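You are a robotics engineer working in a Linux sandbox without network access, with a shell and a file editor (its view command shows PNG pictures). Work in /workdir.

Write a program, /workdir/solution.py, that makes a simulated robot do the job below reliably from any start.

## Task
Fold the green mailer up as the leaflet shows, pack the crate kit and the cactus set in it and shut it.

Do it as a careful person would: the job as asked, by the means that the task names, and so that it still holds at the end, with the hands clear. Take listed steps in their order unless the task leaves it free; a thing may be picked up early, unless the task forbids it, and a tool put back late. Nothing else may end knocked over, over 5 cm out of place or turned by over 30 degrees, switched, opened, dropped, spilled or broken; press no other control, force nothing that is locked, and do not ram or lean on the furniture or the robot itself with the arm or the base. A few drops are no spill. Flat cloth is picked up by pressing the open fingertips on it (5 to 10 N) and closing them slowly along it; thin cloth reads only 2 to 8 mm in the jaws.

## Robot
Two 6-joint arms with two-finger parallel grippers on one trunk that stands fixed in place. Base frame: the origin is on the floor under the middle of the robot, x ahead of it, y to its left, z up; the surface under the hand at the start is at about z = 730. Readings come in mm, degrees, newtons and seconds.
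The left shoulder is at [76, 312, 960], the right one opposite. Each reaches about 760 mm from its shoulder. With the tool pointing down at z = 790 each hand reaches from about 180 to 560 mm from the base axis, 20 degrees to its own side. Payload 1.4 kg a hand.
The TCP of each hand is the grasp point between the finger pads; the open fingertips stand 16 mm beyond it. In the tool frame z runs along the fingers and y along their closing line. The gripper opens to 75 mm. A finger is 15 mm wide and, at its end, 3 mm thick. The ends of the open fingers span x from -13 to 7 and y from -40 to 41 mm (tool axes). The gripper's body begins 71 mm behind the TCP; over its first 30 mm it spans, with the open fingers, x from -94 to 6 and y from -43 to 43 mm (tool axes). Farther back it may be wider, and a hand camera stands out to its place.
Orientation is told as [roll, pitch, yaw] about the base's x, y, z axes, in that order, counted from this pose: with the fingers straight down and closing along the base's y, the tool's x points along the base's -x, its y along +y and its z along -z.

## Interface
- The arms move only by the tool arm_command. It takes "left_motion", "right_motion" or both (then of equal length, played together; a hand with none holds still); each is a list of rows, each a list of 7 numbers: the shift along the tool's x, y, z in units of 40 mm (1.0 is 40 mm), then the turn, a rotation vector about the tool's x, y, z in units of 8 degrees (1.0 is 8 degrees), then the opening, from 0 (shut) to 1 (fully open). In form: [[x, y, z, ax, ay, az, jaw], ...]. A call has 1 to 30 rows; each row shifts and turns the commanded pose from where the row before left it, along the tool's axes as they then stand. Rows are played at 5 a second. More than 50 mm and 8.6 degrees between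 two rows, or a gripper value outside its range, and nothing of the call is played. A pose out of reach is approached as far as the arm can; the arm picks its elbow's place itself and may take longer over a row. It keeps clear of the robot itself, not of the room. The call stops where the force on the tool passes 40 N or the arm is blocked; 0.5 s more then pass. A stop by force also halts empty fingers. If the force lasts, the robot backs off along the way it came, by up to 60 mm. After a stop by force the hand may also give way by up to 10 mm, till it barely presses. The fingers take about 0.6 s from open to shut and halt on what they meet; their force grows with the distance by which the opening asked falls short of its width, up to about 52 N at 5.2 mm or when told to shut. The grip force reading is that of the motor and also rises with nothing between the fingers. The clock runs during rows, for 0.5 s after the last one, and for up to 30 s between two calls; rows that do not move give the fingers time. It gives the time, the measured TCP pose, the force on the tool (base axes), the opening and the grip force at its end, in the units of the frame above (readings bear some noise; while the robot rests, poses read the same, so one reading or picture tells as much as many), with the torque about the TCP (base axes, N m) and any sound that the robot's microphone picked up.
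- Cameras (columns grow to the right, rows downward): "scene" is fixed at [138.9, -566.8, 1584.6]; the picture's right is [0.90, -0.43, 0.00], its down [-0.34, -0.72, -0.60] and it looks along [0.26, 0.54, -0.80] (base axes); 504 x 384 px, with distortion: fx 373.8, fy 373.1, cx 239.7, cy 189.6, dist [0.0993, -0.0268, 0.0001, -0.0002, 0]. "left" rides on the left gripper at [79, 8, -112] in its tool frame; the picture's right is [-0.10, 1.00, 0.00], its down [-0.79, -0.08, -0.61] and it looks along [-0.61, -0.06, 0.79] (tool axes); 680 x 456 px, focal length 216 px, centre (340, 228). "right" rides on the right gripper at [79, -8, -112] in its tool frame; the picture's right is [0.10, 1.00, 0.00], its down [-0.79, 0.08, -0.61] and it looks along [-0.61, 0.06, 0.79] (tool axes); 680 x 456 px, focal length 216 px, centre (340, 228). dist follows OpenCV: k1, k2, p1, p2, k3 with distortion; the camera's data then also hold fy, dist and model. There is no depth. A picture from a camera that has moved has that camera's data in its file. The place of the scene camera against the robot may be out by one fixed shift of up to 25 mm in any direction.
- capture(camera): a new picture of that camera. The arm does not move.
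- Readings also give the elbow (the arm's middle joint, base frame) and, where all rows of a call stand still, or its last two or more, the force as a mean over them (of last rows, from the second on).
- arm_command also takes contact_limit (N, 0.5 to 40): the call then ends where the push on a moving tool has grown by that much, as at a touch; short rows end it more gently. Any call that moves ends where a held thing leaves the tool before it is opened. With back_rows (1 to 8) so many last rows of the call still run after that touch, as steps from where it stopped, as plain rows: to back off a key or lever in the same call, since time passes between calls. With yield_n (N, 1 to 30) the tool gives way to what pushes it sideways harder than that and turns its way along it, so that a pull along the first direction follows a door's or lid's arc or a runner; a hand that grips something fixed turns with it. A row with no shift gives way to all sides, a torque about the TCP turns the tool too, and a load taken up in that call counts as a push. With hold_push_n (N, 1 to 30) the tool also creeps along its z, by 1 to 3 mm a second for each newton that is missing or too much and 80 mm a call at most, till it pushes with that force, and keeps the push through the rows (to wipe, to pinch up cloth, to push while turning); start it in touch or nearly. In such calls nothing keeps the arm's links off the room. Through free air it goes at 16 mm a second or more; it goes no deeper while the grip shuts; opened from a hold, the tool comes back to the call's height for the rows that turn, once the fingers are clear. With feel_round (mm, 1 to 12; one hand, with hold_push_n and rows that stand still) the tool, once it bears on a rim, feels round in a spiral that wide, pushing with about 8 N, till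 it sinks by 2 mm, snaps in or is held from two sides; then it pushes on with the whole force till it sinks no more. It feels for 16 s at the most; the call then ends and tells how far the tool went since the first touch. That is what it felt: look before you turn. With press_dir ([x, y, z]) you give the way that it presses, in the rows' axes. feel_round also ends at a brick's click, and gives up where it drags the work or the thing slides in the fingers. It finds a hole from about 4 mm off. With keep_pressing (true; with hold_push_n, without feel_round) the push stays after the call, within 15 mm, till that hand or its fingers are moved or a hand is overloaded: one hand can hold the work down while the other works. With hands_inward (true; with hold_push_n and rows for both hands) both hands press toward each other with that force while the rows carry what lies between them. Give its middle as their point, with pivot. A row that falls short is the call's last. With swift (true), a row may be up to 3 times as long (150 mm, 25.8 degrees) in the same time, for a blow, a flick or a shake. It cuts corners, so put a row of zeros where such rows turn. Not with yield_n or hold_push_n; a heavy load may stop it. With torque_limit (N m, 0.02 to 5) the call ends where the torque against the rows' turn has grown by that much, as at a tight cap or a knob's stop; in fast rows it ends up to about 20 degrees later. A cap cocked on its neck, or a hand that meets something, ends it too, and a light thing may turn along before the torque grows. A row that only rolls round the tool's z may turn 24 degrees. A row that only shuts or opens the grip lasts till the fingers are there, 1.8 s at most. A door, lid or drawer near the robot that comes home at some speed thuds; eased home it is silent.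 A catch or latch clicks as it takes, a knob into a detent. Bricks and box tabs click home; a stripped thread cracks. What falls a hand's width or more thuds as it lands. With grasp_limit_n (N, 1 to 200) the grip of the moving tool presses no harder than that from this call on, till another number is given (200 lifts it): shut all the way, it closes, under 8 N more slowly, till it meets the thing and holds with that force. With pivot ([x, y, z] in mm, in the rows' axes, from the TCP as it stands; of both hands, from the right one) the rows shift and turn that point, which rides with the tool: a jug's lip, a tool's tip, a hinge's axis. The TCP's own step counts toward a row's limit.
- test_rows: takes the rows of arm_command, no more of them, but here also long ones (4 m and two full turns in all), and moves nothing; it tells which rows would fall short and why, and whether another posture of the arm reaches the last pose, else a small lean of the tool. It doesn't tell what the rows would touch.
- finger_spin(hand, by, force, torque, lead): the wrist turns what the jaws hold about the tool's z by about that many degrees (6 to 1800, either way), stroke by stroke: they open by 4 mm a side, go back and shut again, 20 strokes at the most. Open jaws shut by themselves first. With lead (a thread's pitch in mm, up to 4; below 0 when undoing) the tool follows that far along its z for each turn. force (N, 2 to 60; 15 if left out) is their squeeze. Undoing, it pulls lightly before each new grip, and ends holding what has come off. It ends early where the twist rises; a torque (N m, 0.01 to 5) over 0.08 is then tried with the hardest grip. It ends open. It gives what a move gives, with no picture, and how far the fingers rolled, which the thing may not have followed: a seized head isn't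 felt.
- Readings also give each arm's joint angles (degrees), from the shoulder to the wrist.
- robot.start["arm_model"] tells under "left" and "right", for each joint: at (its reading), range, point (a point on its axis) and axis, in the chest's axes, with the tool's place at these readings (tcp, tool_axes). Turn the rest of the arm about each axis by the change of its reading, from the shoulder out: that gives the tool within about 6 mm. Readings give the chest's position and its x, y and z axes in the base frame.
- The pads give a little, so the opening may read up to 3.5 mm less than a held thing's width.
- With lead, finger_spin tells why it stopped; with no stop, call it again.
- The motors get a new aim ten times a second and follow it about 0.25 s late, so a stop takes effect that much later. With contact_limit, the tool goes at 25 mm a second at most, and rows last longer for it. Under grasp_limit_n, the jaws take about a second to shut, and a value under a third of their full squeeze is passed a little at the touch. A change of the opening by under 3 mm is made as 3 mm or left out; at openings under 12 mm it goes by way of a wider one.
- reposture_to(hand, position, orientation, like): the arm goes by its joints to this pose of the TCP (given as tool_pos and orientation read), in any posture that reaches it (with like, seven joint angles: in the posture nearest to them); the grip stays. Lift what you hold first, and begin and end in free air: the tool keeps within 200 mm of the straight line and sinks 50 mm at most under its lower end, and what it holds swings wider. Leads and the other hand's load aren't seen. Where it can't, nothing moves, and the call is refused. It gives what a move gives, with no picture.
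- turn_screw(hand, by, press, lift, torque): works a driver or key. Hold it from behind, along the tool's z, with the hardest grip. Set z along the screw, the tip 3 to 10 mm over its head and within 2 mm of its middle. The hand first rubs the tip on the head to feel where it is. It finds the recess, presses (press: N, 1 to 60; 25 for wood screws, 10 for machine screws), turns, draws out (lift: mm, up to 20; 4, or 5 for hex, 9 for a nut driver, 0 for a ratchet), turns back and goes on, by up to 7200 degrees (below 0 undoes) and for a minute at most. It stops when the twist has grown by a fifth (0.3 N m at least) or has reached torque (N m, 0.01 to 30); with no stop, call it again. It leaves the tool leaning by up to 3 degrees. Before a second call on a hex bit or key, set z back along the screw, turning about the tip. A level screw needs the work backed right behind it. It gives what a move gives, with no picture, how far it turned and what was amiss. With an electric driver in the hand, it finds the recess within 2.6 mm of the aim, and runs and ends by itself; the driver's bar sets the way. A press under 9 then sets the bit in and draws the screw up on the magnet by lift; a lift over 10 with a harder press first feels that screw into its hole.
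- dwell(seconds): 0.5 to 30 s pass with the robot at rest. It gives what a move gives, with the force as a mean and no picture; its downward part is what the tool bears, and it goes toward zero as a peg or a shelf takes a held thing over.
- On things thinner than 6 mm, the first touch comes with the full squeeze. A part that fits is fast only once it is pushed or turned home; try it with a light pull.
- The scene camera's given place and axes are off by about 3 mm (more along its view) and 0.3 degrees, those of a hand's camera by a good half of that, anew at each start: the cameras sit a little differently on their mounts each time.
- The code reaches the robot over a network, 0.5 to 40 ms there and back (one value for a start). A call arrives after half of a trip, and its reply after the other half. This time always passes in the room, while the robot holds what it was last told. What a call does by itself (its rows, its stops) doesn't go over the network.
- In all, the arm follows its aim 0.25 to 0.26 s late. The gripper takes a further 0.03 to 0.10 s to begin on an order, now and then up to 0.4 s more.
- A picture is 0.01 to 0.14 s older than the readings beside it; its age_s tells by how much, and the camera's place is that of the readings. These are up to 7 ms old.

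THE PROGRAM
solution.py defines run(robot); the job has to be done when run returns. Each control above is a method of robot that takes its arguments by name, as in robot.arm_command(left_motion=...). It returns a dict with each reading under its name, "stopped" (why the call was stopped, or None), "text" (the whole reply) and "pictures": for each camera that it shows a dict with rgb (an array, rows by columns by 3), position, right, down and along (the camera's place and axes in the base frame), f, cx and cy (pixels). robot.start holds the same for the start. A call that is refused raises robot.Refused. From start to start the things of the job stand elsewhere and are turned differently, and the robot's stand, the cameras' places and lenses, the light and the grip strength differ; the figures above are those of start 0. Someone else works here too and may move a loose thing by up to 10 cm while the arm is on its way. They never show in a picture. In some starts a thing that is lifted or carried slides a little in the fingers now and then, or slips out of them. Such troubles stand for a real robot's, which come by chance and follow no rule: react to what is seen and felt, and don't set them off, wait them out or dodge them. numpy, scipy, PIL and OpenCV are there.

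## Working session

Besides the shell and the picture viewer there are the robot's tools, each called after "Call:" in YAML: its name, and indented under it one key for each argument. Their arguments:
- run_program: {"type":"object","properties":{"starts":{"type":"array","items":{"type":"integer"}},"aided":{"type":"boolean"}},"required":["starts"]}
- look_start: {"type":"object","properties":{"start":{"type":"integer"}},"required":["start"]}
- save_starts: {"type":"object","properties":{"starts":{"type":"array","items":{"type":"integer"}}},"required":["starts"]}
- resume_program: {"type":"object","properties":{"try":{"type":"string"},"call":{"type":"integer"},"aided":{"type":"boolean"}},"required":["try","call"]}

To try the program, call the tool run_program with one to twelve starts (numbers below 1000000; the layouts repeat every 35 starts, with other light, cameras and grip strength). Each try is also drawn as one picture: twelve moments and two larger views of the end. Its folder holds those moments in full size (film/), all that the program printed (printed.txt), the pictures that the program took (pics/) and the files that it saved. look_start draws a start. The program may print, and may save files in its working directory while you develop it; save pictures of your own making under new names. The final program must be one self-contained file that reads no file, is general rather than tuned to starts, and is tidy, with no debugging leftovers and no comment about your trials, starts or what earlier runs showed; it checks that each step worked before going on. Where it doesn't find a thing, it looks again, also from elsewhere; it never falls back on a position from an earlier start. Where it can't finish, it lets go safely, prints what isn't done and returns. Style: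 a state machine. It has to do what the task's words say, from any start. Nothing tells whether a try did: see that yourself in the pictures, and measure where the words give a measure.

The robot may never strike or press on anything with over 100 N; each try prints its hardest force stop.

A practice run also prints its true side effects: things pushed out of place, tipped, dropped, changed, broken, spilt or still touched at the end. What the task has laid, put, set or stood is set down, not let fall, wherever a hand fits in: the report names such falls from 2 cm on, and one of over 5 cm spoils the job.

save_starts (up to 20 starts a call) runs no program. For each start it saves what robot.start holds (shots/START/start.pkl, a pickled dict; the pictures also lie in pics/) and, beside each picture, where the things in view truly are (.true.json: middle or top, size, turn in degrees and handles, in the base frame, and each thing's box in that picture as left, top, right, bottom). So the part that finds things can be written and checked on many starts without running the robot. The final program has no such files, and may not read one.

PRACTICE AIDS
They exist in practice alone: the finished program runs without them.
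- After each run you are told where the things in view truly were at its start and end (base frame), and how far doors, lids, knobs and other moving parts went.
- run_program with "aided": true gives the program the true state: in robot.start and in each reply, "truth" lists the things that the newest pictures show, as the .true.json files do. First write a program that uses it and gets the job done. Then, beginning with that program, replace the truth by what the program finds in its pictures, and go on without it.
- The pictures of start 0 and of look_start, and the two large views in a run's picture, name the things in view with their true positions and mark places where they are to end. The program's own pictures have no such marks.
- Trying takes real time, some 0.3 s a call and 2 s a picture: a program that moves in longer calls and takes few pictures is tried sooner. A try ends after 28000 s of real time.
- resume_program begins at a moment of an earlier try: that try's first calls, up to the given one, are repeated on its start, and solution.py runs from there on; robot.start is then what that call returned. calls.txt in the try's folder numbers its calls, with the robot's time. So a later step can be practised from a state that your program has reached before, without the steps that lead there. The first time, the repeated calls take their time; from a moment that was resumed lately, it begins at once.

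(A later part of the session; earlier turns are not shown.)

```bash
cd /workdir && cat src/g_1.py src/g_2.py src/g_3.py
```

```text
    def stroke(self, paths, costs, gap, press):
        """Slides the fingertips along the path on the table that suits best; gives the hand and the path's number."""
        choices = []
        for number, (path, cost) in enumerate(zip(paths, costs)):
            x, y, _ = np.transpose(path)
            cost += max(0.0, self.edge + 15 - x.min()) + 0.05 * max(0.0, np.abs(y).max() - 200) + 0.02 * abs(x[0] - 330)
            for hand in (self.left, self.right):
                for yaw in range(-90, 91, 45):
                    for pitch in (-30, -20, -10, 0, 10):
                        R = from_rpy(0, pitch, yaw)
                        room = min(15, *(hand.arm.reach(p, R) for p in (path[0] + 40 * EZ, path[0], path[-1] + 40 * EZ)))
                        ease = room - 50 * (room < 4) - 0.1 * abs(pitch) - 0.03 * abs(yaw) + 0.01 * hand.arm.sign * y[0]
                        choices.append((ease - cost, len(choices), hand, R, number))
        _, _, hand, R, number = max(choices)
        path = [p + EZ * heel(R) for p in paths[number]]
        self.pair(hand.side)[1].park()
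        push = np.r_[unit(path[-1] - path[0])[:2] * 0.35 * press, -press]
        hand.go(*hand.rise(40), Way(path[0] + 40 * EZ, R, jaw=gap / OPEN, joints=True), Way(path[0], speed=10),
                Way(push=(0, 0, -press), rows=3), *[Way(p, push=push, speed=8) for p in path[1:]], Way(rows=1))
        note("stroke", hand.side, number, to_rpy(R), path[0], path[-1], hand.arm.pose()[0])
        here = np.r_[hand.arm.pose()[0][:2], path[-1][2]]
        hand.go(Way(here, push=(0, 0, -0.7 * press), rows=2), Way(push=NO_PUSH, rows=2), Way(here + 30 * EZ, speed=15))
        return hand, number

    def drag(self, shift):
        """Drags the blank under two fingertips, which slip a little."""
        shift = np.r_[shift, 0] * min(1.1, 90 / np.linalg.norm(shift))
        first = self.box.at(0, 10, CARD) - shift / 4
        hand, _ = self.stroke([[first, first + shift]], [0.0], 70, 12)
        self.box.place = self.box.place + shift * 0.75
        return hand

    def swing(self, spin, middle, doubts):
        """Turns the blank by pushing one of its edges, best one that takes its middle toward the place wanted."""
        box, paths, ends, s = self.box, [], [], np.sign(spin)
        for u, v, *way in PUSHES:
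            spot, way = vec(s * u, v, 0), vec(s * way[0], way[1], 0)
            centre = box.at(*(WEIGHT + GYRATION ** 2 / np.cross(spot - WEIGHT, way)[2] * np.cross(EZ, way)))
            paths.append([centre + turn(EZ, t) @ (box.at(*spot) - centre) for t in np.linspace(-3 * s, spin + 2.5 * s, 5)])
            ends.append(Mailer(np.r_[(centre + turn(EZ, spin) @ (box.at(0, 0, 0) - centre))[:2], box.place[2] + spin]))
        hand, number = self.stroke(paths, doubts + [0.15 * np.linalg.norm(end.at(*MIDDLE) - middle) for end in ends], 0, 4)
        box.place = ends[number].place
        return hand, number

    def overlook(self, hand):
        """Finds the flat blank from above."""
        x, y, _ = self.box.at(*MIDDLE)
        tip = vec(np.clip(x - 70, 340, 420), np.clip(y, -60, 60) + 60 * hand.arm.sign, TABLE_Z + 110)
        hand.go(Way(tip, hand.arm.reaching(tip, -10), joints=True), free=True)
        self.views = [self.rig.look(hand.side)]
        self.box.search(self.views, 48, 16)
        share = self.box.fit(self.views)
        note("moved", share, views=self.views, job=self)
        if share < SURE:
            raise Trouble("the blank is not where it was slid to")

    def bring(self, goal, slack=1):
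        """Slides the flat blank to a place, turning it about its middle."""
        middle, doubts = Mailer(goal).at(*MIDDLE), np.zeros(len(PUSHES))
        for _ in range(30):
            spin = wrap(goal[2] - self.box.place[2])
            shift = (middle - self.box.at(*MIDDLE))[:2]
            if np.linalg.norm(shift) > (40 if abs(spin) > 3 * slack else 12 * slack):
                self.overlook(self.drag(shift))
            elif abs(spin) > 3 * slack:
                hand, number = self.swing(np.clip(spin, -24, 24), middle, doubts)
                self.overlook(hand)
                doubts[number] += 8 * (abs(wrap(goal[2] - spin - self.box.place[2])) < 0.3 * min(abs(spin), 24))
            else:
                return
        raise Trouble("the blank does not slide into place")

    def fold_front(self):
        if self.box.angle["front"] < 20:
            self.bring(self.flat_place, 2)
        if self.box.angle["front"] < 11:
            self.peel_front()
        self.flip_front()

    def peel_front(self):
        actor, R = self.right, lean(0, 25, 90)
        self.left.park()
        actor.go(*actor.travel(vec(60, -80, 50), R, OPEN, 60), free=True)
        self.observe(["right"])
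        actor.peel((58, -HALF_V), (0, -1), FRONT_V - HALF_V, R, 48, 19)
        self.box.angle["front"] = 14
        self.observe(["right"], {"front": (0, 40)})
        if self.box.angle["front"] < 9:
            raise Trouble("the front wall does not lift")

    def flip_front(self):
        actor, holder, box = self.right, self.left, self.box
        R = lean(8, 28, 90)
        holder.press(60, 24, lean(3), OPEN, 24, 75)

        def contact(angle):
            out, over = vec(0, -cos(angle), sin(angle)), vec(0, sin(angle), cos(angle))
            hinge = vec(60, -HALF_V, CARD / 2)
            if angle < 80:
                spot = hinge + 57.5 * out - 15 * EZ + vec(0, 2, 0)
                spot[2] = max(spot[2], heel(R) + 0.5)
            else:
                spot = hinge + 43 * out - 1.5 * over - EZ * heel(R) * cos(angle)
            return spot, 3.6 * over - out * np.interp(angle, (30, 60), (5, 0))

        first = box.angle["front"]
        spot, push = contact(first)
        actor.go(*actor.travel(spot + vec(0, -7, 0), R, OPEN, 45 + 0.5 * first, -1), actor.to(spot, finger=-1, speed=4),
                 actor.to(push=vec(0, 5, 0), finger=-1, rows=2))
        rep("at edge", actor, holder, finger=-1)
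        angles = [t for t in (25, 35, 45, 55, 65, 80, 95, 110, 125, 136, 146) if t > first]
        actor.go(*[actor.to(spot, R, push=push, finger=-1, speed=8) for spot, push in map(contact, angles)])
        aim = angles[-1]
        for _ in range(5):  # as far as the ears let it go without bending back
            _, v, w = actor.where(-1)
            aim += np.clip(2 * (138.5 - np.degrees(np.arctan2(w - CARD / 2, -v - HALF_V))), -4, min(8, 166 - aim))
            actor.go(actor.to(contact(aim)[0], finger=-1, rows=3))
        note("aim", aim)
        self.rig.wait(13)
        rep("held", actor, holder, finger=-1)
        box.angle["front"] = 85
        actor.go(*[actor.to(contact(t)[0], push=NO_PUSH, finger=-1, speed=12) for t in (140, 120, 100, 80)],
                 actor.to(vec(60, -75, 60), finger=-1))
        holder.park()
        actor.park()

    @staticmethod
    def check_grip(hand, name, least=0.8, most=6.0):
        if not least < hand.arm.gap < most:
            raise Trouble("the fingers missed the " + name)

    def wall_grip(self, hand, u, tip=0.0, shift=(0, 0, 0), grip=DEEP, **how):
        """A waypoint for fingers on both faces of the front wall, which leans out by `tip` more than at rest."""
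        slant, (height, roll) = 90 - self.box.angle["front"] + tip, grip
        return hand.to(vec(u, -HALF_V - height * sin(slant), CARD / 2 + height * cos(slant)) + shift,
                       turn(EX, slant) @ lean(0, roll, 90), **how)

    def take_wall(self, hand, u, grip=DEEP):
        """Comes down the front wall's slant and grips it."""
        slant = 90 - self.box.angle["front"]
        over = vec(u + 15, -HALF_V - 72 * sin(slant), CARD / 2 + 72 * cos(slant))
        hand.go(*hand.travel(over, turn(EX, slant) @ lean(0, grip[1], 90), 40, 80), self.wall_grip(hand, u, grip=grip, speed=10), free=True)
        self.rig.settle(hand.side, within=1.5)
        hand.go(hand.to(gap=0, rows=4), grasp_limit_n=200)
        rep("took", hand)
        self.check_grip(hand, "front wall")

    def hold_wall(self, hand, u, grip=DEEP):
        """Grips the front wall, stands it upright and presses the mailer on the table."""
        self.take_wall(hand, u, grip)
        self.box.angle["front"] = 86
        hand.go(self.wall_grip(hand, u, grip=grip, push=(0, 0, -6), speed=5, rows=3))

    def fold_back(self):
        self.raise_back()
        self.set_back()

    def raise_back(self):
        actor, holder, box = self.right, self.left, self.box

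        def fork(rise, angle, u=62, shift=(0, 0, 0), **how):
            out, share = vec(0, cos(angle), sin(angle)), angle / 90
            hinge = vec(u, -HALF_V, CARD / 2) + 2 * HALF_V * vec(0, cos(rise), sin(rise))
            return actor.to(hinge + 115 * out + shift, tool_frame(-vec(1, -0.2 + 0.22 * share, 0.12 + 0.22 * share), -out), **how)

        up, R, first = vec(0, -15, 70), lean(30), box.angle["back"] + box.angle["lid"] / 2
        actor.park()
        if first < 28:
            self.take_wall(holder, 25)
            box.place = self.flat_place.copy()
            self.set_down = holder, [self.wall_grip(holder, 25, speed=10)]
            holder.go(self.wall_grip(holder, 25, 0, (0, 0, 15), speed=8), self.wall_grip(holder, 25, 29, up, speed=10))
            actor.go(*actor.rise(110), fork(0, first, 175, up + vec(0, -20, 14), gap=OPEN, joints=True), fork(0, first, shift=up, speed=15))
            actor.go(actor.to(gap=0, rows=4), grasp_limit_n=200)
            self.check_grip(actor, "lid", most=14)
            self.rig.move(left=[self.wall_grip(holder, 25, 17, rows=8)], right=[fork(16, 16 + first, rows=8)])
            self.set_down = actor, [fork(0, 22, speed=10)]
            holder.go(holder.to(gap=36, rows=3), self.wall_grip(holder, 40, 17, (0, -10, 45), speed=12),
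                      holder.to(vec(20, -25, 80), R, OPEN, speed=15), holder.to(vec(20, -3, 24), speed=12))
            self.rig.move(left=[holder.to(vec(20, -3, CARD + heel(R)), rows=6), holder.to(push=bear(R, 18), rows=3)],
                          right=[fork(0, 31, push=(0, -0.8, 1.4), rows=6), actor.to(rows=3)])
            self.set_down = None
        else:
            self.recentre(self.flat_place)
            holder.press(20, -3, R, OPEN, 18, 85)
            actor.go(*actor.rise(110), fork(0, first, 175, (0, 0, 14), gap=OPEN, joints=True), fork(0, first, speed=15))
        actor.go(*[fork(0, t, shift=5 * vec(0, -sin(t), cos(t)), gap=20, push=1.8 * vec(0, -sin(t), cos(t)), speed=10)
                   for t in (45, 60, 75, 88) if t > min(first, 80)])
        actor.go(actor.to(gap=0, rows=4))
        rep("up", actor, holder)
        self.check_grip(actor, "lid", most=14)
        far = np.linalg.norm(actor.where()[1:] - (HALF_V, CARD / 2))
        box.angle["back"] = 75
        self.rig.move(left=[holder.to(push=NO_PUSH, rows=3), holder.to(vec(30, -25, 85), speed=12), holder.to(vec(90, -40, 200), speed=25)],
                      right=[actor.to(push=NO_PUSH, rows=3)])
        actor.go(actor.to(actor.where() + vec(0, -5, 25), push=NO_PUSH, speed=10))
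        out = -actor.axes()[:, 0]
        spot = (actor.where() + (140 - far) * unit(out * (0, 1, 1))) * (0, 1, 1) + 15 * EX
        self.take_lid(holder, spot, np.degrees(np.arctan2(out[2], out[1])))
        actor.go(actor.to(gap=45, push=NO_PUSH, rows=3), actor.back(90))
        actor.park()

    def take_lid(self, hand, spot, angle):
        """Grips the standing lid from above, over the tuck flap."""
        R = turn(EX, angle - 90) @ lean(0, 34, 90)
        hand.go(*hand.travel(spot - 90 * R[:, 2], R, OPEN, 200), hand.to(spot, speed=15), free=True)
        hand.go(hand.to(gap=0, rows=4))
        rep("lid", hand)
        self.check_grip(hand, "lid")

    def set_back(self, top=144):
        """Tips the gripped lid over the base, which bears on the table, until the back crease has set."""
        hand, box = self.left, self.box

        def tipped(rise, wall, load, **how):
            lid = wall + 7 * load
            spot = vec(15, -HALF_V, CARD / 2) + sum(r * vec(0, cos(t), sin(t)) for r, t in ((97, rise), (58, wall), (82, lid)))
            return hand.to(spot, turn(EX, lid - 90) @ lean(0, 34, 90), push=(0, 0, -2.5 * load), **how)

        box.place = self.home.copy()
        self.set_down = hand, [tipped(1, 86, 0, speed=10)]
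        hand.go(tipped(45, 98, 0, speed=10), tipped(60, 120, 0, speed=10))
        for rise, wall in ((40, 124), (20, 128), (0, 132), (0, top)):
            hand.go(tipped(rise, wall, 1, speed=8))
        self.rig.wait(15)
        rep("held", hand)
        box.angle["back"] = 85
        hand.go(tipped(0, 120, 0.6, speed=10), tipped(1, 100, 0.3, speed=10), tipped(1, 86, 0, speed=10))
        self.set_down = None
        hand.go(hand.to(gap=50, rows=3), hand.back(85))
        hand.park()

    def let_go(self, hand):
        hand.go(hand.to(push=NO_PUSH, rows=2), hand.to(gap=44, rows=3), hand.back(55))
        self.box.angle["front"] = min(self.box.angle["front"], 89.5 if self.locked else 80)
        hand.park(100)

    def lid_grip(self, hand, wall, lift=0.0, tip=0.0, **how):
        """A waypoint for fingers on both faces of the standing lid, with the back wall at this angle."""
        spot = hand.on("lid", 25, LID_V + 84, -CARD / 2, {"back": wall})[0]
        return hand.to(spot + lift * EZ, turn(EX, wall + tip + self.box.angle["lid"] - 90) @ lean(0, 42, 90), **how)

    def hold_lid(self, hand, wall=86):
        """Takes the standing lid from above and stands the back wall nearly upright on the table."""
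        R = turn(EX, 6) @ lean(0, 42, 90)
        spot = hand.on("lid", 25, LID_V + 84, -CARD / 2)[0] + 8 * EY
        hand.go(*hand.travel(spot - 85 * R[:, 2], R, OPEN, 200), hand.to(spot, speed=15), free=True)
        hand.go(self.lid_grip(hand, wall, speed=8), hand.to(gap=0, rows=6), hand.to(push=(0, 0, -4), rows=3), grasp_limit_n=200)
        self.box.angle["back"] = wall
        rep("lid", hand)
        self.check_grip(hand, "lid")

    def leave_lid(self, hand):
        R = turn(EX, 6) @ lean(0, 42, 90)
        hand.go(hand.to(push=NO_PUSH, rows=2), hand.to(gap=OPEN, rows=3), hand.to(hand.where() - 85 * R[:, 2] + 8 * EY, R, speed=15))
        hand.park()

    def fold_ear(self, side, end):
        actor, holder = self.pair(side)
        name = "%s %s ear" % (side, end)
        if end == "back":
            self.hold_lid(holder)
        else:
            self.hold_wall(holder, 38)
        self.hover(actor, {"back": (65, 95)})
        self.push_ear(actor, name)
        actor.park()
        (self.leave_lid if end == "back" else self.let_go)(holder)

    def push_ear(self, hand, name):
        """Pushes an ear round its crease with the shut fingers, and holds it until the crease has set."""
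        back = "back" in name
        top = 157 if back else 144

        def contact(angle, load=0.0, shift=(0, 0, 0), **how):
            spot, inward = hand.on(name, EAR_U + 34, 60 if back else -67, 5, {name: angle})
            R = turn(EZ, np.interp(angle, (0, 90, 150), (10, -25, -46))) @ lean(0, 52) if back else lean(0, 44, 90)
            spot[2] = 16 if back else 19
            return hand.to(spot + shift, R, 0, load * inward, **how)

        first = self.box.angle[name] - 25
        away = vec(55, 5, 30) if back else vec(20, -5, 55)
        hand.go(*hand.rise(70), contact(first, shift=away, speed=20), contact(first, speed=12))
        for t in (*np.arange(first + 35, top - 10, 25), top):
            if hand.follow([contact(t, 1.5, speed=8)], 6, 2) > 12:
                break
        else:
            self.rig.wait(12)
        rep("%.0f" % t, hand)
        self.box.angle[name] = 0.6 * t
        hand.ease()
        hand.go(*[contact(a, speed=10) for a in np.linspace(t - 25, min(t - 30, 70), 3)],
                contact(min(t - 30, 70), shift=(40, 0, 35), speed=15))
```

```bash
cd /workdir && cat src/g_4.py src/g_5.py src/g_6.py
```

```text
    def hover(self, hand, ranges):
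        """Looks at the mailer from over the hand's own side of it."""
        hand.go(*hand.travel(vec(175, -10, 90), lean(10, 28), 0, 90), free=True)
        return self.observe([hand.side], ranges, 10)

    @staticmethod
    def under_side(hand, angle, reach=108, shift=(0, 0, 0), **how):
        """A waypoint for the shut fingers under the side panel at this angle, so far from its crease."""
        outer = hand.side + " outer"
        spot = hand.on(outer, HALF_U + reach, -3, 5, {outer: angle})[0]
        return hand.to(spot + shift, lean(28, np.interp(angle, (30, 90), (50, 40))), 0, **how)

    def raise_side(self, side):
        """Lifts the mailer by its lid to get the fingers under the side panel, and bends that up."""
        actor, holder = self.pair(side)
        under = partial(self.under_side, actor)
        self.hold_lid(holder, 85)
        self.hover(actor, {"back": (60, 95)})
        actor.go(under(0, 150, (0, 0, 50), speed=20), free=True)
        self.set_down = holder, [self.lid_grip(holder, 85, speed=8)]
        holder.go(self.lid_grip(holder, 86, 54, 3, push=NO_PUSH, speed=8))
        self.rig.settle(holder.side, within=2)
        actor.go(under(0, 145, (0, 0, 20), speed=12), under(0, 108, (0, 0, 18), speed=10), under(0, 108, (0, 0, 46), speed=8))
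        self.rig.move(**{side: [under(30, rows=8)], holder.side: [self.lid_grip(holder, 84, 8, rows=8)]})
        self.rig.settle(holder.side, within=2)
        self.set_down = None
        holder.go(self.lid_grip(holder, 84, push=(0, 0, -4), rows=4))
        actor.go(*[under(t, speed=12) for t in (45, 60, 78)], actor.to(rows=10))
        rep("raised", actor, holder)
        actor.go(*[under(t, speed=15) for t in (60, 45, 30)], under(28, 160, speed=15))
        self.box.angle[side + " outer"] = 40
        actor.park()
        holder.go(self.lid_grip(holder, 89, speed=4), holder.to(rows=5))
        self.leave_lid(holder)

    def roll_side(self, side):
        """Rolls the raised side panel over the ears and pinches it till its tab is in the slot."""
        actor, holder = self.pair(side)
        outer, top, inner = (side + part for part in (" outer", " top", " inner"))
        under, first = partial(self.under_side, actor), dict(self.box.angle)

        def over(angle, **how):
            roll = np.interp(angle, (0, 60, 90, 120, 150), (40, 27, 25, 19, 10))
            spot, inward = actor.on(inner, INNER_U + 42, -3, np.interp(angle, (60, 130), (4, 0)),
                                    {outer: 90, top: min(angle, 90), inner: max(0, angle - 90)})
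            gap = max(0.0, (np.interp(angle, (0, 45, 90, 130), (80, 94, 93, 87)) - spot[0]) / cos(roll))
            return actor.to(spot, lean(33, roll), gap, inward * np.interp(angle, (90, 140), (1.5, 0)), finger=-1, **how)

        if first["back"] < 77:
            self.hold_lid(holder, 89)
            self.leave_lid(holder)
        self.hold_wall(holder, 38, SIDELONG)
        if first[top] + first[inner] < 45:
            low = max(first[outer] - 15, 10)
            actor.go(*actor.rise(110), under(low, 160, (25, 0, 20), joints=True), under(low, 150, speed=15), under(low, speed=10),
                     *[under(t, speed=12) for t in (30, 45, 60, 75, 88) if t > min(first[outer], 80)])
            self.box.angle.update({outer: 80, top: first[top] + 5, inner: first[inner] + 5})
            angles = (15, 40, 65, 90, 110, 130, 146)
        else:
            actor.go(*actor.rise(110), actor.to(vec(190, -3, 70), lean(28, 45), OPEN, finger=1, joints=True),
                     *[actor.to(vec(u, -3, w), finger=1, speed=12) for u, w in ((165, 40), (135, 26), (92, 40))])
            self.box.angle[outer] = 80
            angles = (90, 110, 130, 146)
        rep("up", actor, holder)
        self.observe([side], {outer: (0, 95), "back": (65, 95)}, 6)
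        if self.box.angle[outer] < 60:
            raise Trouble("the %s wall did not rise" % side)
        actor.go(*[over(t, speed=8) for t in angles])
        self.box.angle.update({outer: 60, top: 45, inner: 40})
        rep("over", actor, holder, finger=-1)
        if not self.lock_tab(actor):
            raise Trouble("the %s tab is not in its slot" % side)
        self.box.angle.update({name: 89.5 for name in (outer, side + " front ear", side + " back ear")})
        self.box.angle.update({top: 84, inner: 96, "front": 88, "back": 88})
        self.locked.add(side)
        actor.park()
        self.let_go(holder)

    def lock_tab(self, hand):
        """Pinches the doubled wall, its tab riding over the base, then rocks the hand to drive the tab down."""
        def pinch(w, roll, gap, **how):
            return hand.to(vec(75, -3, w), lean(33, roll), gap, finger=-1, shut=True, **how)

        heard = len(self.rig.sounds)
        for attempt in range(3):
            hand.go(hand.to(vec(53, -3, 18), lean(33, -7 - 3 * attempt), 37, NO_PUSH, finger=-1, speed=4))
            hand.go(pinch(20, -7 - 3 * attempt, 15, rows=8), pinch(20, 0, 10, rows=4), grasp_limit_n=25)
            rep("shut", hand, finger=-1)
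            if hand.arm.gap < 13:
                hand.go(hand.to(push=(0, 0, -14 - 3 * attempt), rows=3), pinch(18, -16 - 3 * attempt, 20, rows=8), pinch(18, 0, 10, rows=6))
                rep("rocked", hand, finger=-1)
            clicked = any("click" in sound for sound in self.rig.sounds[heard:])
            if clicked:
                break
        hand.go(hand.to(push=NO_PUSH, rows=2), hand.to(gap=30, rows=3), hand.to(vec(80, -25, 75), lean(33, 15), 36, speed=12),
                grasp_limit_n=200)
        return clicked

    def spot(self, pack, hand, centre, span, level=TABLE_Z):
        """Tells whether the hand's camera shows the pack near a place."""
        view = self.rig.look(hand.side)
        found = pack.find(view, centre, span, level)
        note("pack", pack.name[:4], np.round(pack.scores[:2], 2).tolist(), pack.place, self.rig.robot.truth.get(pack.name, {}).get("centre"), self.rig.robot.truth.get(pack.name, {}).get("yaw"), views=[view], job=None)
        return found

    def seek(self, pack):
        """Searches the table from both sides for a pack; gives the hand on its side, or None."""
        for x, pitch in ((450, -18), (330, -5)):
            for hand in self.pair(pack.side):
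                s = hand.arm.sign
                hand.go(*hand.rise(120), Way(vec(x, 230 * s, 900), from_rpy(0, pitch, 0), jaw=1, joints=True), free=True)
                found = self.spot(pack, hand, (x + 80, 170 * s), 240)
                pack.side = hand.side if not found else "left" if pack.place[1] > self.box.place[1] else "right"
                if not found or pack.side != hand.side:
                    hand.park()
                if found:
                    return self.pair(pack.side)[0]
        return None

    def grip_for(self, pack, hand, spot=None):
        """The tool axes with which the hand best takes the pack by two sides, or holds it over a spot; or None."""
        tool = hand.flip[:, None] * lean(0, PACK_ROLL, 90) * vec(1, hand.flip[0], 1)
        if spot is not None:
            return turn(EZ, -90 + 30 * hand.arm.sign) @ tool
        tools = [turn(EZ, pack.place[2] + yaw) @ tool for yaw in range(0, 360, 180 if pack.half[0] > 30 else 90)]
        margins = [min(hand.arm.reach(pack.at(z=z), R) for z in (5, 90)) for R in tools]
        return tools[np.argmax(margins)] if max(margins) > 10 else None

    def pull_near(self, pack, hand):
        """Drags a pack toward the hand's shoulder, under the fingertips."""
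        first = pack.at(z=TALL)
        way = vec(400, 240 * hand.arm.sign, first[2]) - first
        last = first + way * min(1.0, 130 / np.linalg.norm(way))
        R, press = hand.arm.reaching(first + 45 * EZ, -10), 6.0
        if R is None:
            raise Trouble("the %s lies out of reach" % pack.name)
        up = heel(R) * EZ
        hand.go(*hand.rise(70), Way(first + 45 * EZ, R, jaw=0.4, joints=True), Way(first + up, speed=8), Way(push=(0, 0, -press), rows=3),
                Way(last + up, push=(*unit(way)[:2] * 0.35 * press, -press), speed=10), Way(rows=2))
        rep("pulled", hand)
        here = np.r_[hand.arm.pose()[0][:2], (last + up)[2]]
        hand.go(Way(here, push=NO_PUSH, rows=3), Way(here + 80 * EZ, jaw=1, speed=15), free=True)
        pack.place[:2] = here[:2]
        return self.spot(pack, hand, here, 90)

    def take(self, pack):
        """Picks a pack up from the table; gives the hand that holds it."""
        hand, seen = None, False
        for _ in range(8):
            hand = hand if seen else self.seek(pack)
            if hand is None:
                raise Trouble("the %s is not in sight" % pack.name)
            R, expected = self.grip_for(pack, hand), pack.at()
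            if R is None:
                seen = self.pull_near(pack, hand)
                continue
            hand.go(*hand.rise(90), Way(pack.at(z=90), R, jaw=1, joints=True), Way(pack.at(z=50), speed=15), free=True)
            seen = self.spot(pack, hand, expected, 60)
            R = self.grip_for(pack, hand)
            if not seen or R is None or np.linalg.norm(pack.at() - expected) > 25:
                continue
            width = 2 * pack.half[int(abs(R[:, 1] @ (pack.at(1) - pack.at())) < 0.7)]
            hand.go(Way(pack.at(z=28), R, speed=8), free=True)
            self.rig.settle(hand.side, within=1.5)
            hand.go(Way(pack.at(z=7), R, speed=6), Way(jaw=0, rows=7), grasp_limit_n=25)
            rep("gripped", hand)
            if abs(hand.arm.gap - width) < 5:
                self.set_down = hand, [Way(pack.at(z=90), R, joints=True), Way(pack.at(z=7), speed=8)]
                hand.go(Way(pack.at(z=90), speed=10), free=True, carrying=True)
                return hand
            hand.go(Way(jaw=1, rows=3), *hand.rise(90))
            seen = False
        raise Trouble("the %s cannot be picked up" % pack.name)

    def in_way(self, pack):
        return pack.place[0] < 500 and abs(pack.place[1]) < 290

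    def set_aside(self, pack):
        """Finds a pack and, if it lies where the mailer is worked on, sets it farther back."""
        hand = self.seek(pack)
        if hand is None:
            raise Trouble("the %s is not in sight" % pack.name)
        y = pack.place[1]
        others = [other.at() for other in self.packs if other is not pack and other.place is not None]
        spots = [vec(ahead, hand.arm.sign * aside, TABLE_Z) for ahead in (525, 545) for aside in np.linspace(max(abs(y), 190), 175, 4)]
        spots = [p for p in spots if not self.box.covers(p, 58) and all(np.linalg.norm(p - other) > 110 for other in others)]
        if self.in_way(pack) and spots:
            hand = self.take(pack)
            R = self.grip_for(pack, hand, spots[0])
            hand.go(Way(spots[0] + 90 * EZ, R, speed=15), Way(spots[0] + 45 * EZ, speed=15), free=True, carrying=True)
            self.rig.settle(hand.side, within=1.5)
            hand.go(Way(spots[0] + 6 * EZ, speed=6), Way(rows=2), Way(jaw=1, rows=4), Way(spots[0] + 70 * EZ, speed=12), grasp_limit_n=200)
            self.set_down, pack.place[:2] = None, spots[0][:2]
        hand.park()

    def clear_way(self):
        for pack in self.packs:
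            self.set_aside(pack)

    def keep_clear(self):
        """Sets aside a pack that the last pictures show to have come in the way."""
        for pack, view in [(pack, view) for pack in self.packs for view in self.views if view.arm]:
            if pack.find(view, (400, 200 * view.arm.sign), 110) and self.in_way(pack) and pack.place[0] < 485:
                note("in the way", pack.name, pack.place)
                pack.side = view.arm.side
                self.set_aside(pack)

    def stow(self, pack):
        """Sets a pack down in the middle of the box."""
        hand, level = self.take(pack), CARD + TALL * len(self.packed)
        R, width = lean(11, PACK_ROLL, 90), hand.arm.gap
        hand.go(hand.to(vec(250, -20, 95), R, joints=True), hand.to(vec(120, -100, 100), speed=20), free=True, carrying=True)
        if self.observe([hand.side], {"lid": (-15, 25)}) < LIKELY:
            raise Trouble("the mailer is not in sight")
        if abs(hand.arm.gap - width) > 5:
            raise Trouble("the %s slipped from the fingers" % pack.name)
        self.set_down = None
        hand.go(hand.to(vec(0, -5, 85), speed=15), free=True, carrying=True)
        self.rig.settle(hand.side, within=1.5)
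        rep("over", hand)
        hand.go(hand.to(vec(0, 0, level + 30), speed=8), hand.to(vec(0, 1, level + 15), speed=5), hand.to(rows=2))
        rep("down", hand)
        hand.go(hand.to(gap=width + 6, rows=4), hand.to(vec(12, -2, 70), speed=10), hand.to(vec(30, -12, 100), gap=OPEN, speed=12),
                grasp_limit_n=200, free=True)
        found = self.spot(pack, hand, self.box.at(0, 0, 0), 45, TABLE_Z + level)
        hand.park()
        if not found and self.seek(pack):
            raise Trouble("the %s is not in the mailer" % pack.name)
        self.packed.append(pack)

    def clamp(self, hand, name, spot, R, thick, press):
        """Comes in along the fingers, shuts them on the card and presses the mailer on the table."""
        hand.go(*hand.travel(spot - 65 * R[:, 2], R, 40, 90), free=True)
        self.rig.settle(hand.side, within=2)
        hand.go(hand.to(spot, speed=10), hand.to(gap=0, rows=6), hand.to(push=(0, 0, -press), rows=3), grasp_limit_n=200)
        rep("clamp", hand)
        self.check_grip(hand, name, *thick)

    def fold_on_lid(self, actor, name, u, v, R, away, top, backing, give):
        """Folds a flap of the standing lid: the front finger pushes it round, as hard as it takes, until the other
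        finger is behind the lid; then the two pinch it till the crease has set. The hand that holds the mailer
        pushes back with the share `backing` of the force."""
        holder, panel = self.pair(actor.side)[1], PANELS[name]
        behind = actor.on("lid", 0, LID_V + 50)[0][1]

        def contact(angle, load=0.0, pull=0.0, shift=(0, 0, 0), **how):
            spot, inward = actor.on(name, u, v, np.interp(angle, (0, 90, 130), (6, 3, 1)), {name: angle})
            outward = actor.on(name, u, v, 0, {name: angle - 90})[1]
            spot = spot - EY * give * np.interp(angle, (10, 35, 65, 105), (0, 1, 0.8, 0.1)) * (load > 0.9)
            gap = max(0.0, behind + np.interp(angle, (40, 100, 135), (0, 7, 0)) - spot[1])
            return actor.to(spot + shift, R, gap, load * inward + pull * outward, finger=-1, **how), spot, inward, outward

        def play(way):
            back = Way(push=vec(*(-backing * way.push[:2]), holder.arm.push[2]), rows=2)
            self.rig.move(**{actor.side: [way], holder.side: [back]})

        first = min(self.box.angle[name], 85)
        actor.go(*actor.rise(90), contact(first - 22, shift=away, joints=True)[0], contact(first - 22, speed=15)[0], free=True)
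        self.rig.settle(actor.side, within=2)
        load, pull = 1.5, 0.0
        for angle in np.linspace(first + 8, min(top, 112), max(2, int((120 - first) / 14))):
            for _ in range(6):
                way, spot, inward, outward = contact(angle, load, pull, speed=6)
                play(way)
                lag = spot - actor.where(-1)
                load = np.clip(load + np.clip(0.25 * lag @ inward, -2, 2), 1, 14)
                pull = np.clip(pull + 0.2 * lag @ outward, -0.5 * load, 0.5 * load)
                if lag @ inward < 4:
                    break
            self.box.angle[name] = angle
            rep("%.0f %.1fN %.1f" % (angle, load, pull), actor, holder, finger=-1)
            if lag @ inward > 10:
                break
        else:
            if top > 112:
                for angle, share in ((128, 0.7), (143, 0.35), (top, 0.2)):
                    play(contact(angle, share * load, 2.0, speed=4)[0])
                    rep("%.0f" % angle, actor, holder, finger=-1)
                self.rig.wait(15)
        self.box.angle[name] = 0.6 * angle
        for share, left in ((0.85, 0.2), (0.72, 0.2), (0.58, 0.05), (0.42, 0)):
            play(contact(share * angle, left * load, speed=6)[0])
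        actor.go(contact(0.42 * angle, shift=away, speed=15)[0])

    def fold_tuck(self):
        actor, holder, box = self.right, self.left, self.box
        self.hover(holder, {"lid": (-15, 25), "tuck": (-15, 110)})
        self.clamp(holder, "lid", holder.on("lid", 56, LID_V + 34, -CARD / 2)[0],
                   turn(EX, box.angle["back"] + box.angle["lid"] - 90) @ lean(0, 66, 90), (0.8, 6), 5)
        self.fold_on_lid(actor, "tuck", -8, TUCK_V + 38, lean(6, 35, 90), vec(120, 0, 30), 100, 0.8, 0)
        actor.park(150)
        holder.go(holder.to(gap=30, push=NO_PUSH, rows=4), holder.back(65))
        holder.park()

    def fold_wing(self, side):
        actor, holder = self.pair(side)
        name = side + " wing"
        self.hover(holder, {"lid": (-15, 25)})
        self.clamp(holder, "side wall", vec(79.5, -20, 47), lean(38), (5, 14), 7)
        self.hover(actor, {name: (-15, 120)})
        actor.go(actor.to(vec(190, 20, 110), lean(0, 66, 90), joints=True))
        self.fold_on_lid(actor, name, WING_U + 31, LID_V + 40, lean(0, 68, 90), vec(70, 0, 15), 156, 0.3, 12)
        actor.park()
        holder.go(holder.to(gap=36, push=NO_PUSH, rows=4), holder.back(65))
        holder.park()

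    def shut_lid(self):
        """Bears on the tuck till the lid leans, bends the tuck between two fingers, puts it in behind the front wall
        and presses the lid home."""
        hand = self.right

        def straddle(lid, tuck, shift=(0, 0, 0), **how):
            angles = {"lid": lid, "tuck": tuck}
            front = hand.on("tuck", 0, TUCK_V + 38, np.interp(lid + tuck, (110, 160), (3, 0.5)), angles)[0]
            back, inward = hand.on("lid", 0, TUCK_V - 36, np.interp(tuck, (95, 120), (7, 0)), angles)
            span = back - front
            pitch = max(np.degrees(np.arctan2(span[2], span[1])), np.interp(lid, (0, 25), (6, 2)))
            gap = span @ inward / (vec(0, cos(pitch), sin(pitch)) @ inward)
            return hand.to(front + shift, turn(EX, pitch) @ lean(0, 32, 90), min(OPEN, gap), finger=-1, **how)

        def pressing(lid, gap, press, **how):
            spot = hand.on("lid", 0, TUCK_V - 34, 2, {"lid": lid})[0]
            return hand.to(spot, turn(EX, 12) @ lean(0, 32, 90), gap, (0, 0, -press), 1, **how)

        self.hover(hand, {"tuck": (30, 125), "lid": (-15, 60)})
        first, tuck = self.box.angle["lid"], self.box.angle["tuck"]
        hand.go(*hand.rise(150), straddle(first, tuck, (110, 0, 25), joints=True), straddle(first, tuck, (0, 0, 14), speed=15), free=True)
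        self.rig.settle(hand.side, within=2)
        hand.go(straddle(first + 2, tuck + 4, speed=5), *[straddle(max(lid, first + 5), t, push=(0, 0, -press), speed=5)
                                                          for lid, t, press in ((10, 82, 2.5), (15, 100, 3.5), (19, 113, 3.5), (26, 120, 4))])
        rep("bent", hand, finger=-1)
        for lid in (36, 46, 55, 64):
            hand.follow([straddle(max(lid, first + 5), 121, push=(0, -0.5, np.interp(lid, (36, 55), (-4, -2.5))), speed=6)], 5, 2)
            rep("%.0f" % lid, hand, finger=-1)
        hand.go(pressing(68, 46, 4, speed=8), pressing(70, 66, 4, rows=2))
        rep("opened", hand, finger=1)
        hand.follow([pressing(lid, 66, 4, speed=4) for lid in (80, 92)], 4, 2)
        rep("home", hand, finger=1)
        self.rig.wait(25)
        self.box.angle.update({"lid": 90, "tuck": 90, "left wing": 90, "right wing": 90})
        hand.go(hand.to(gap=OPEN, push=NO_PUSH, rows=2), *hand.rise(170), hand.to(vec(150, -10, 170)))
        hand.park()
```

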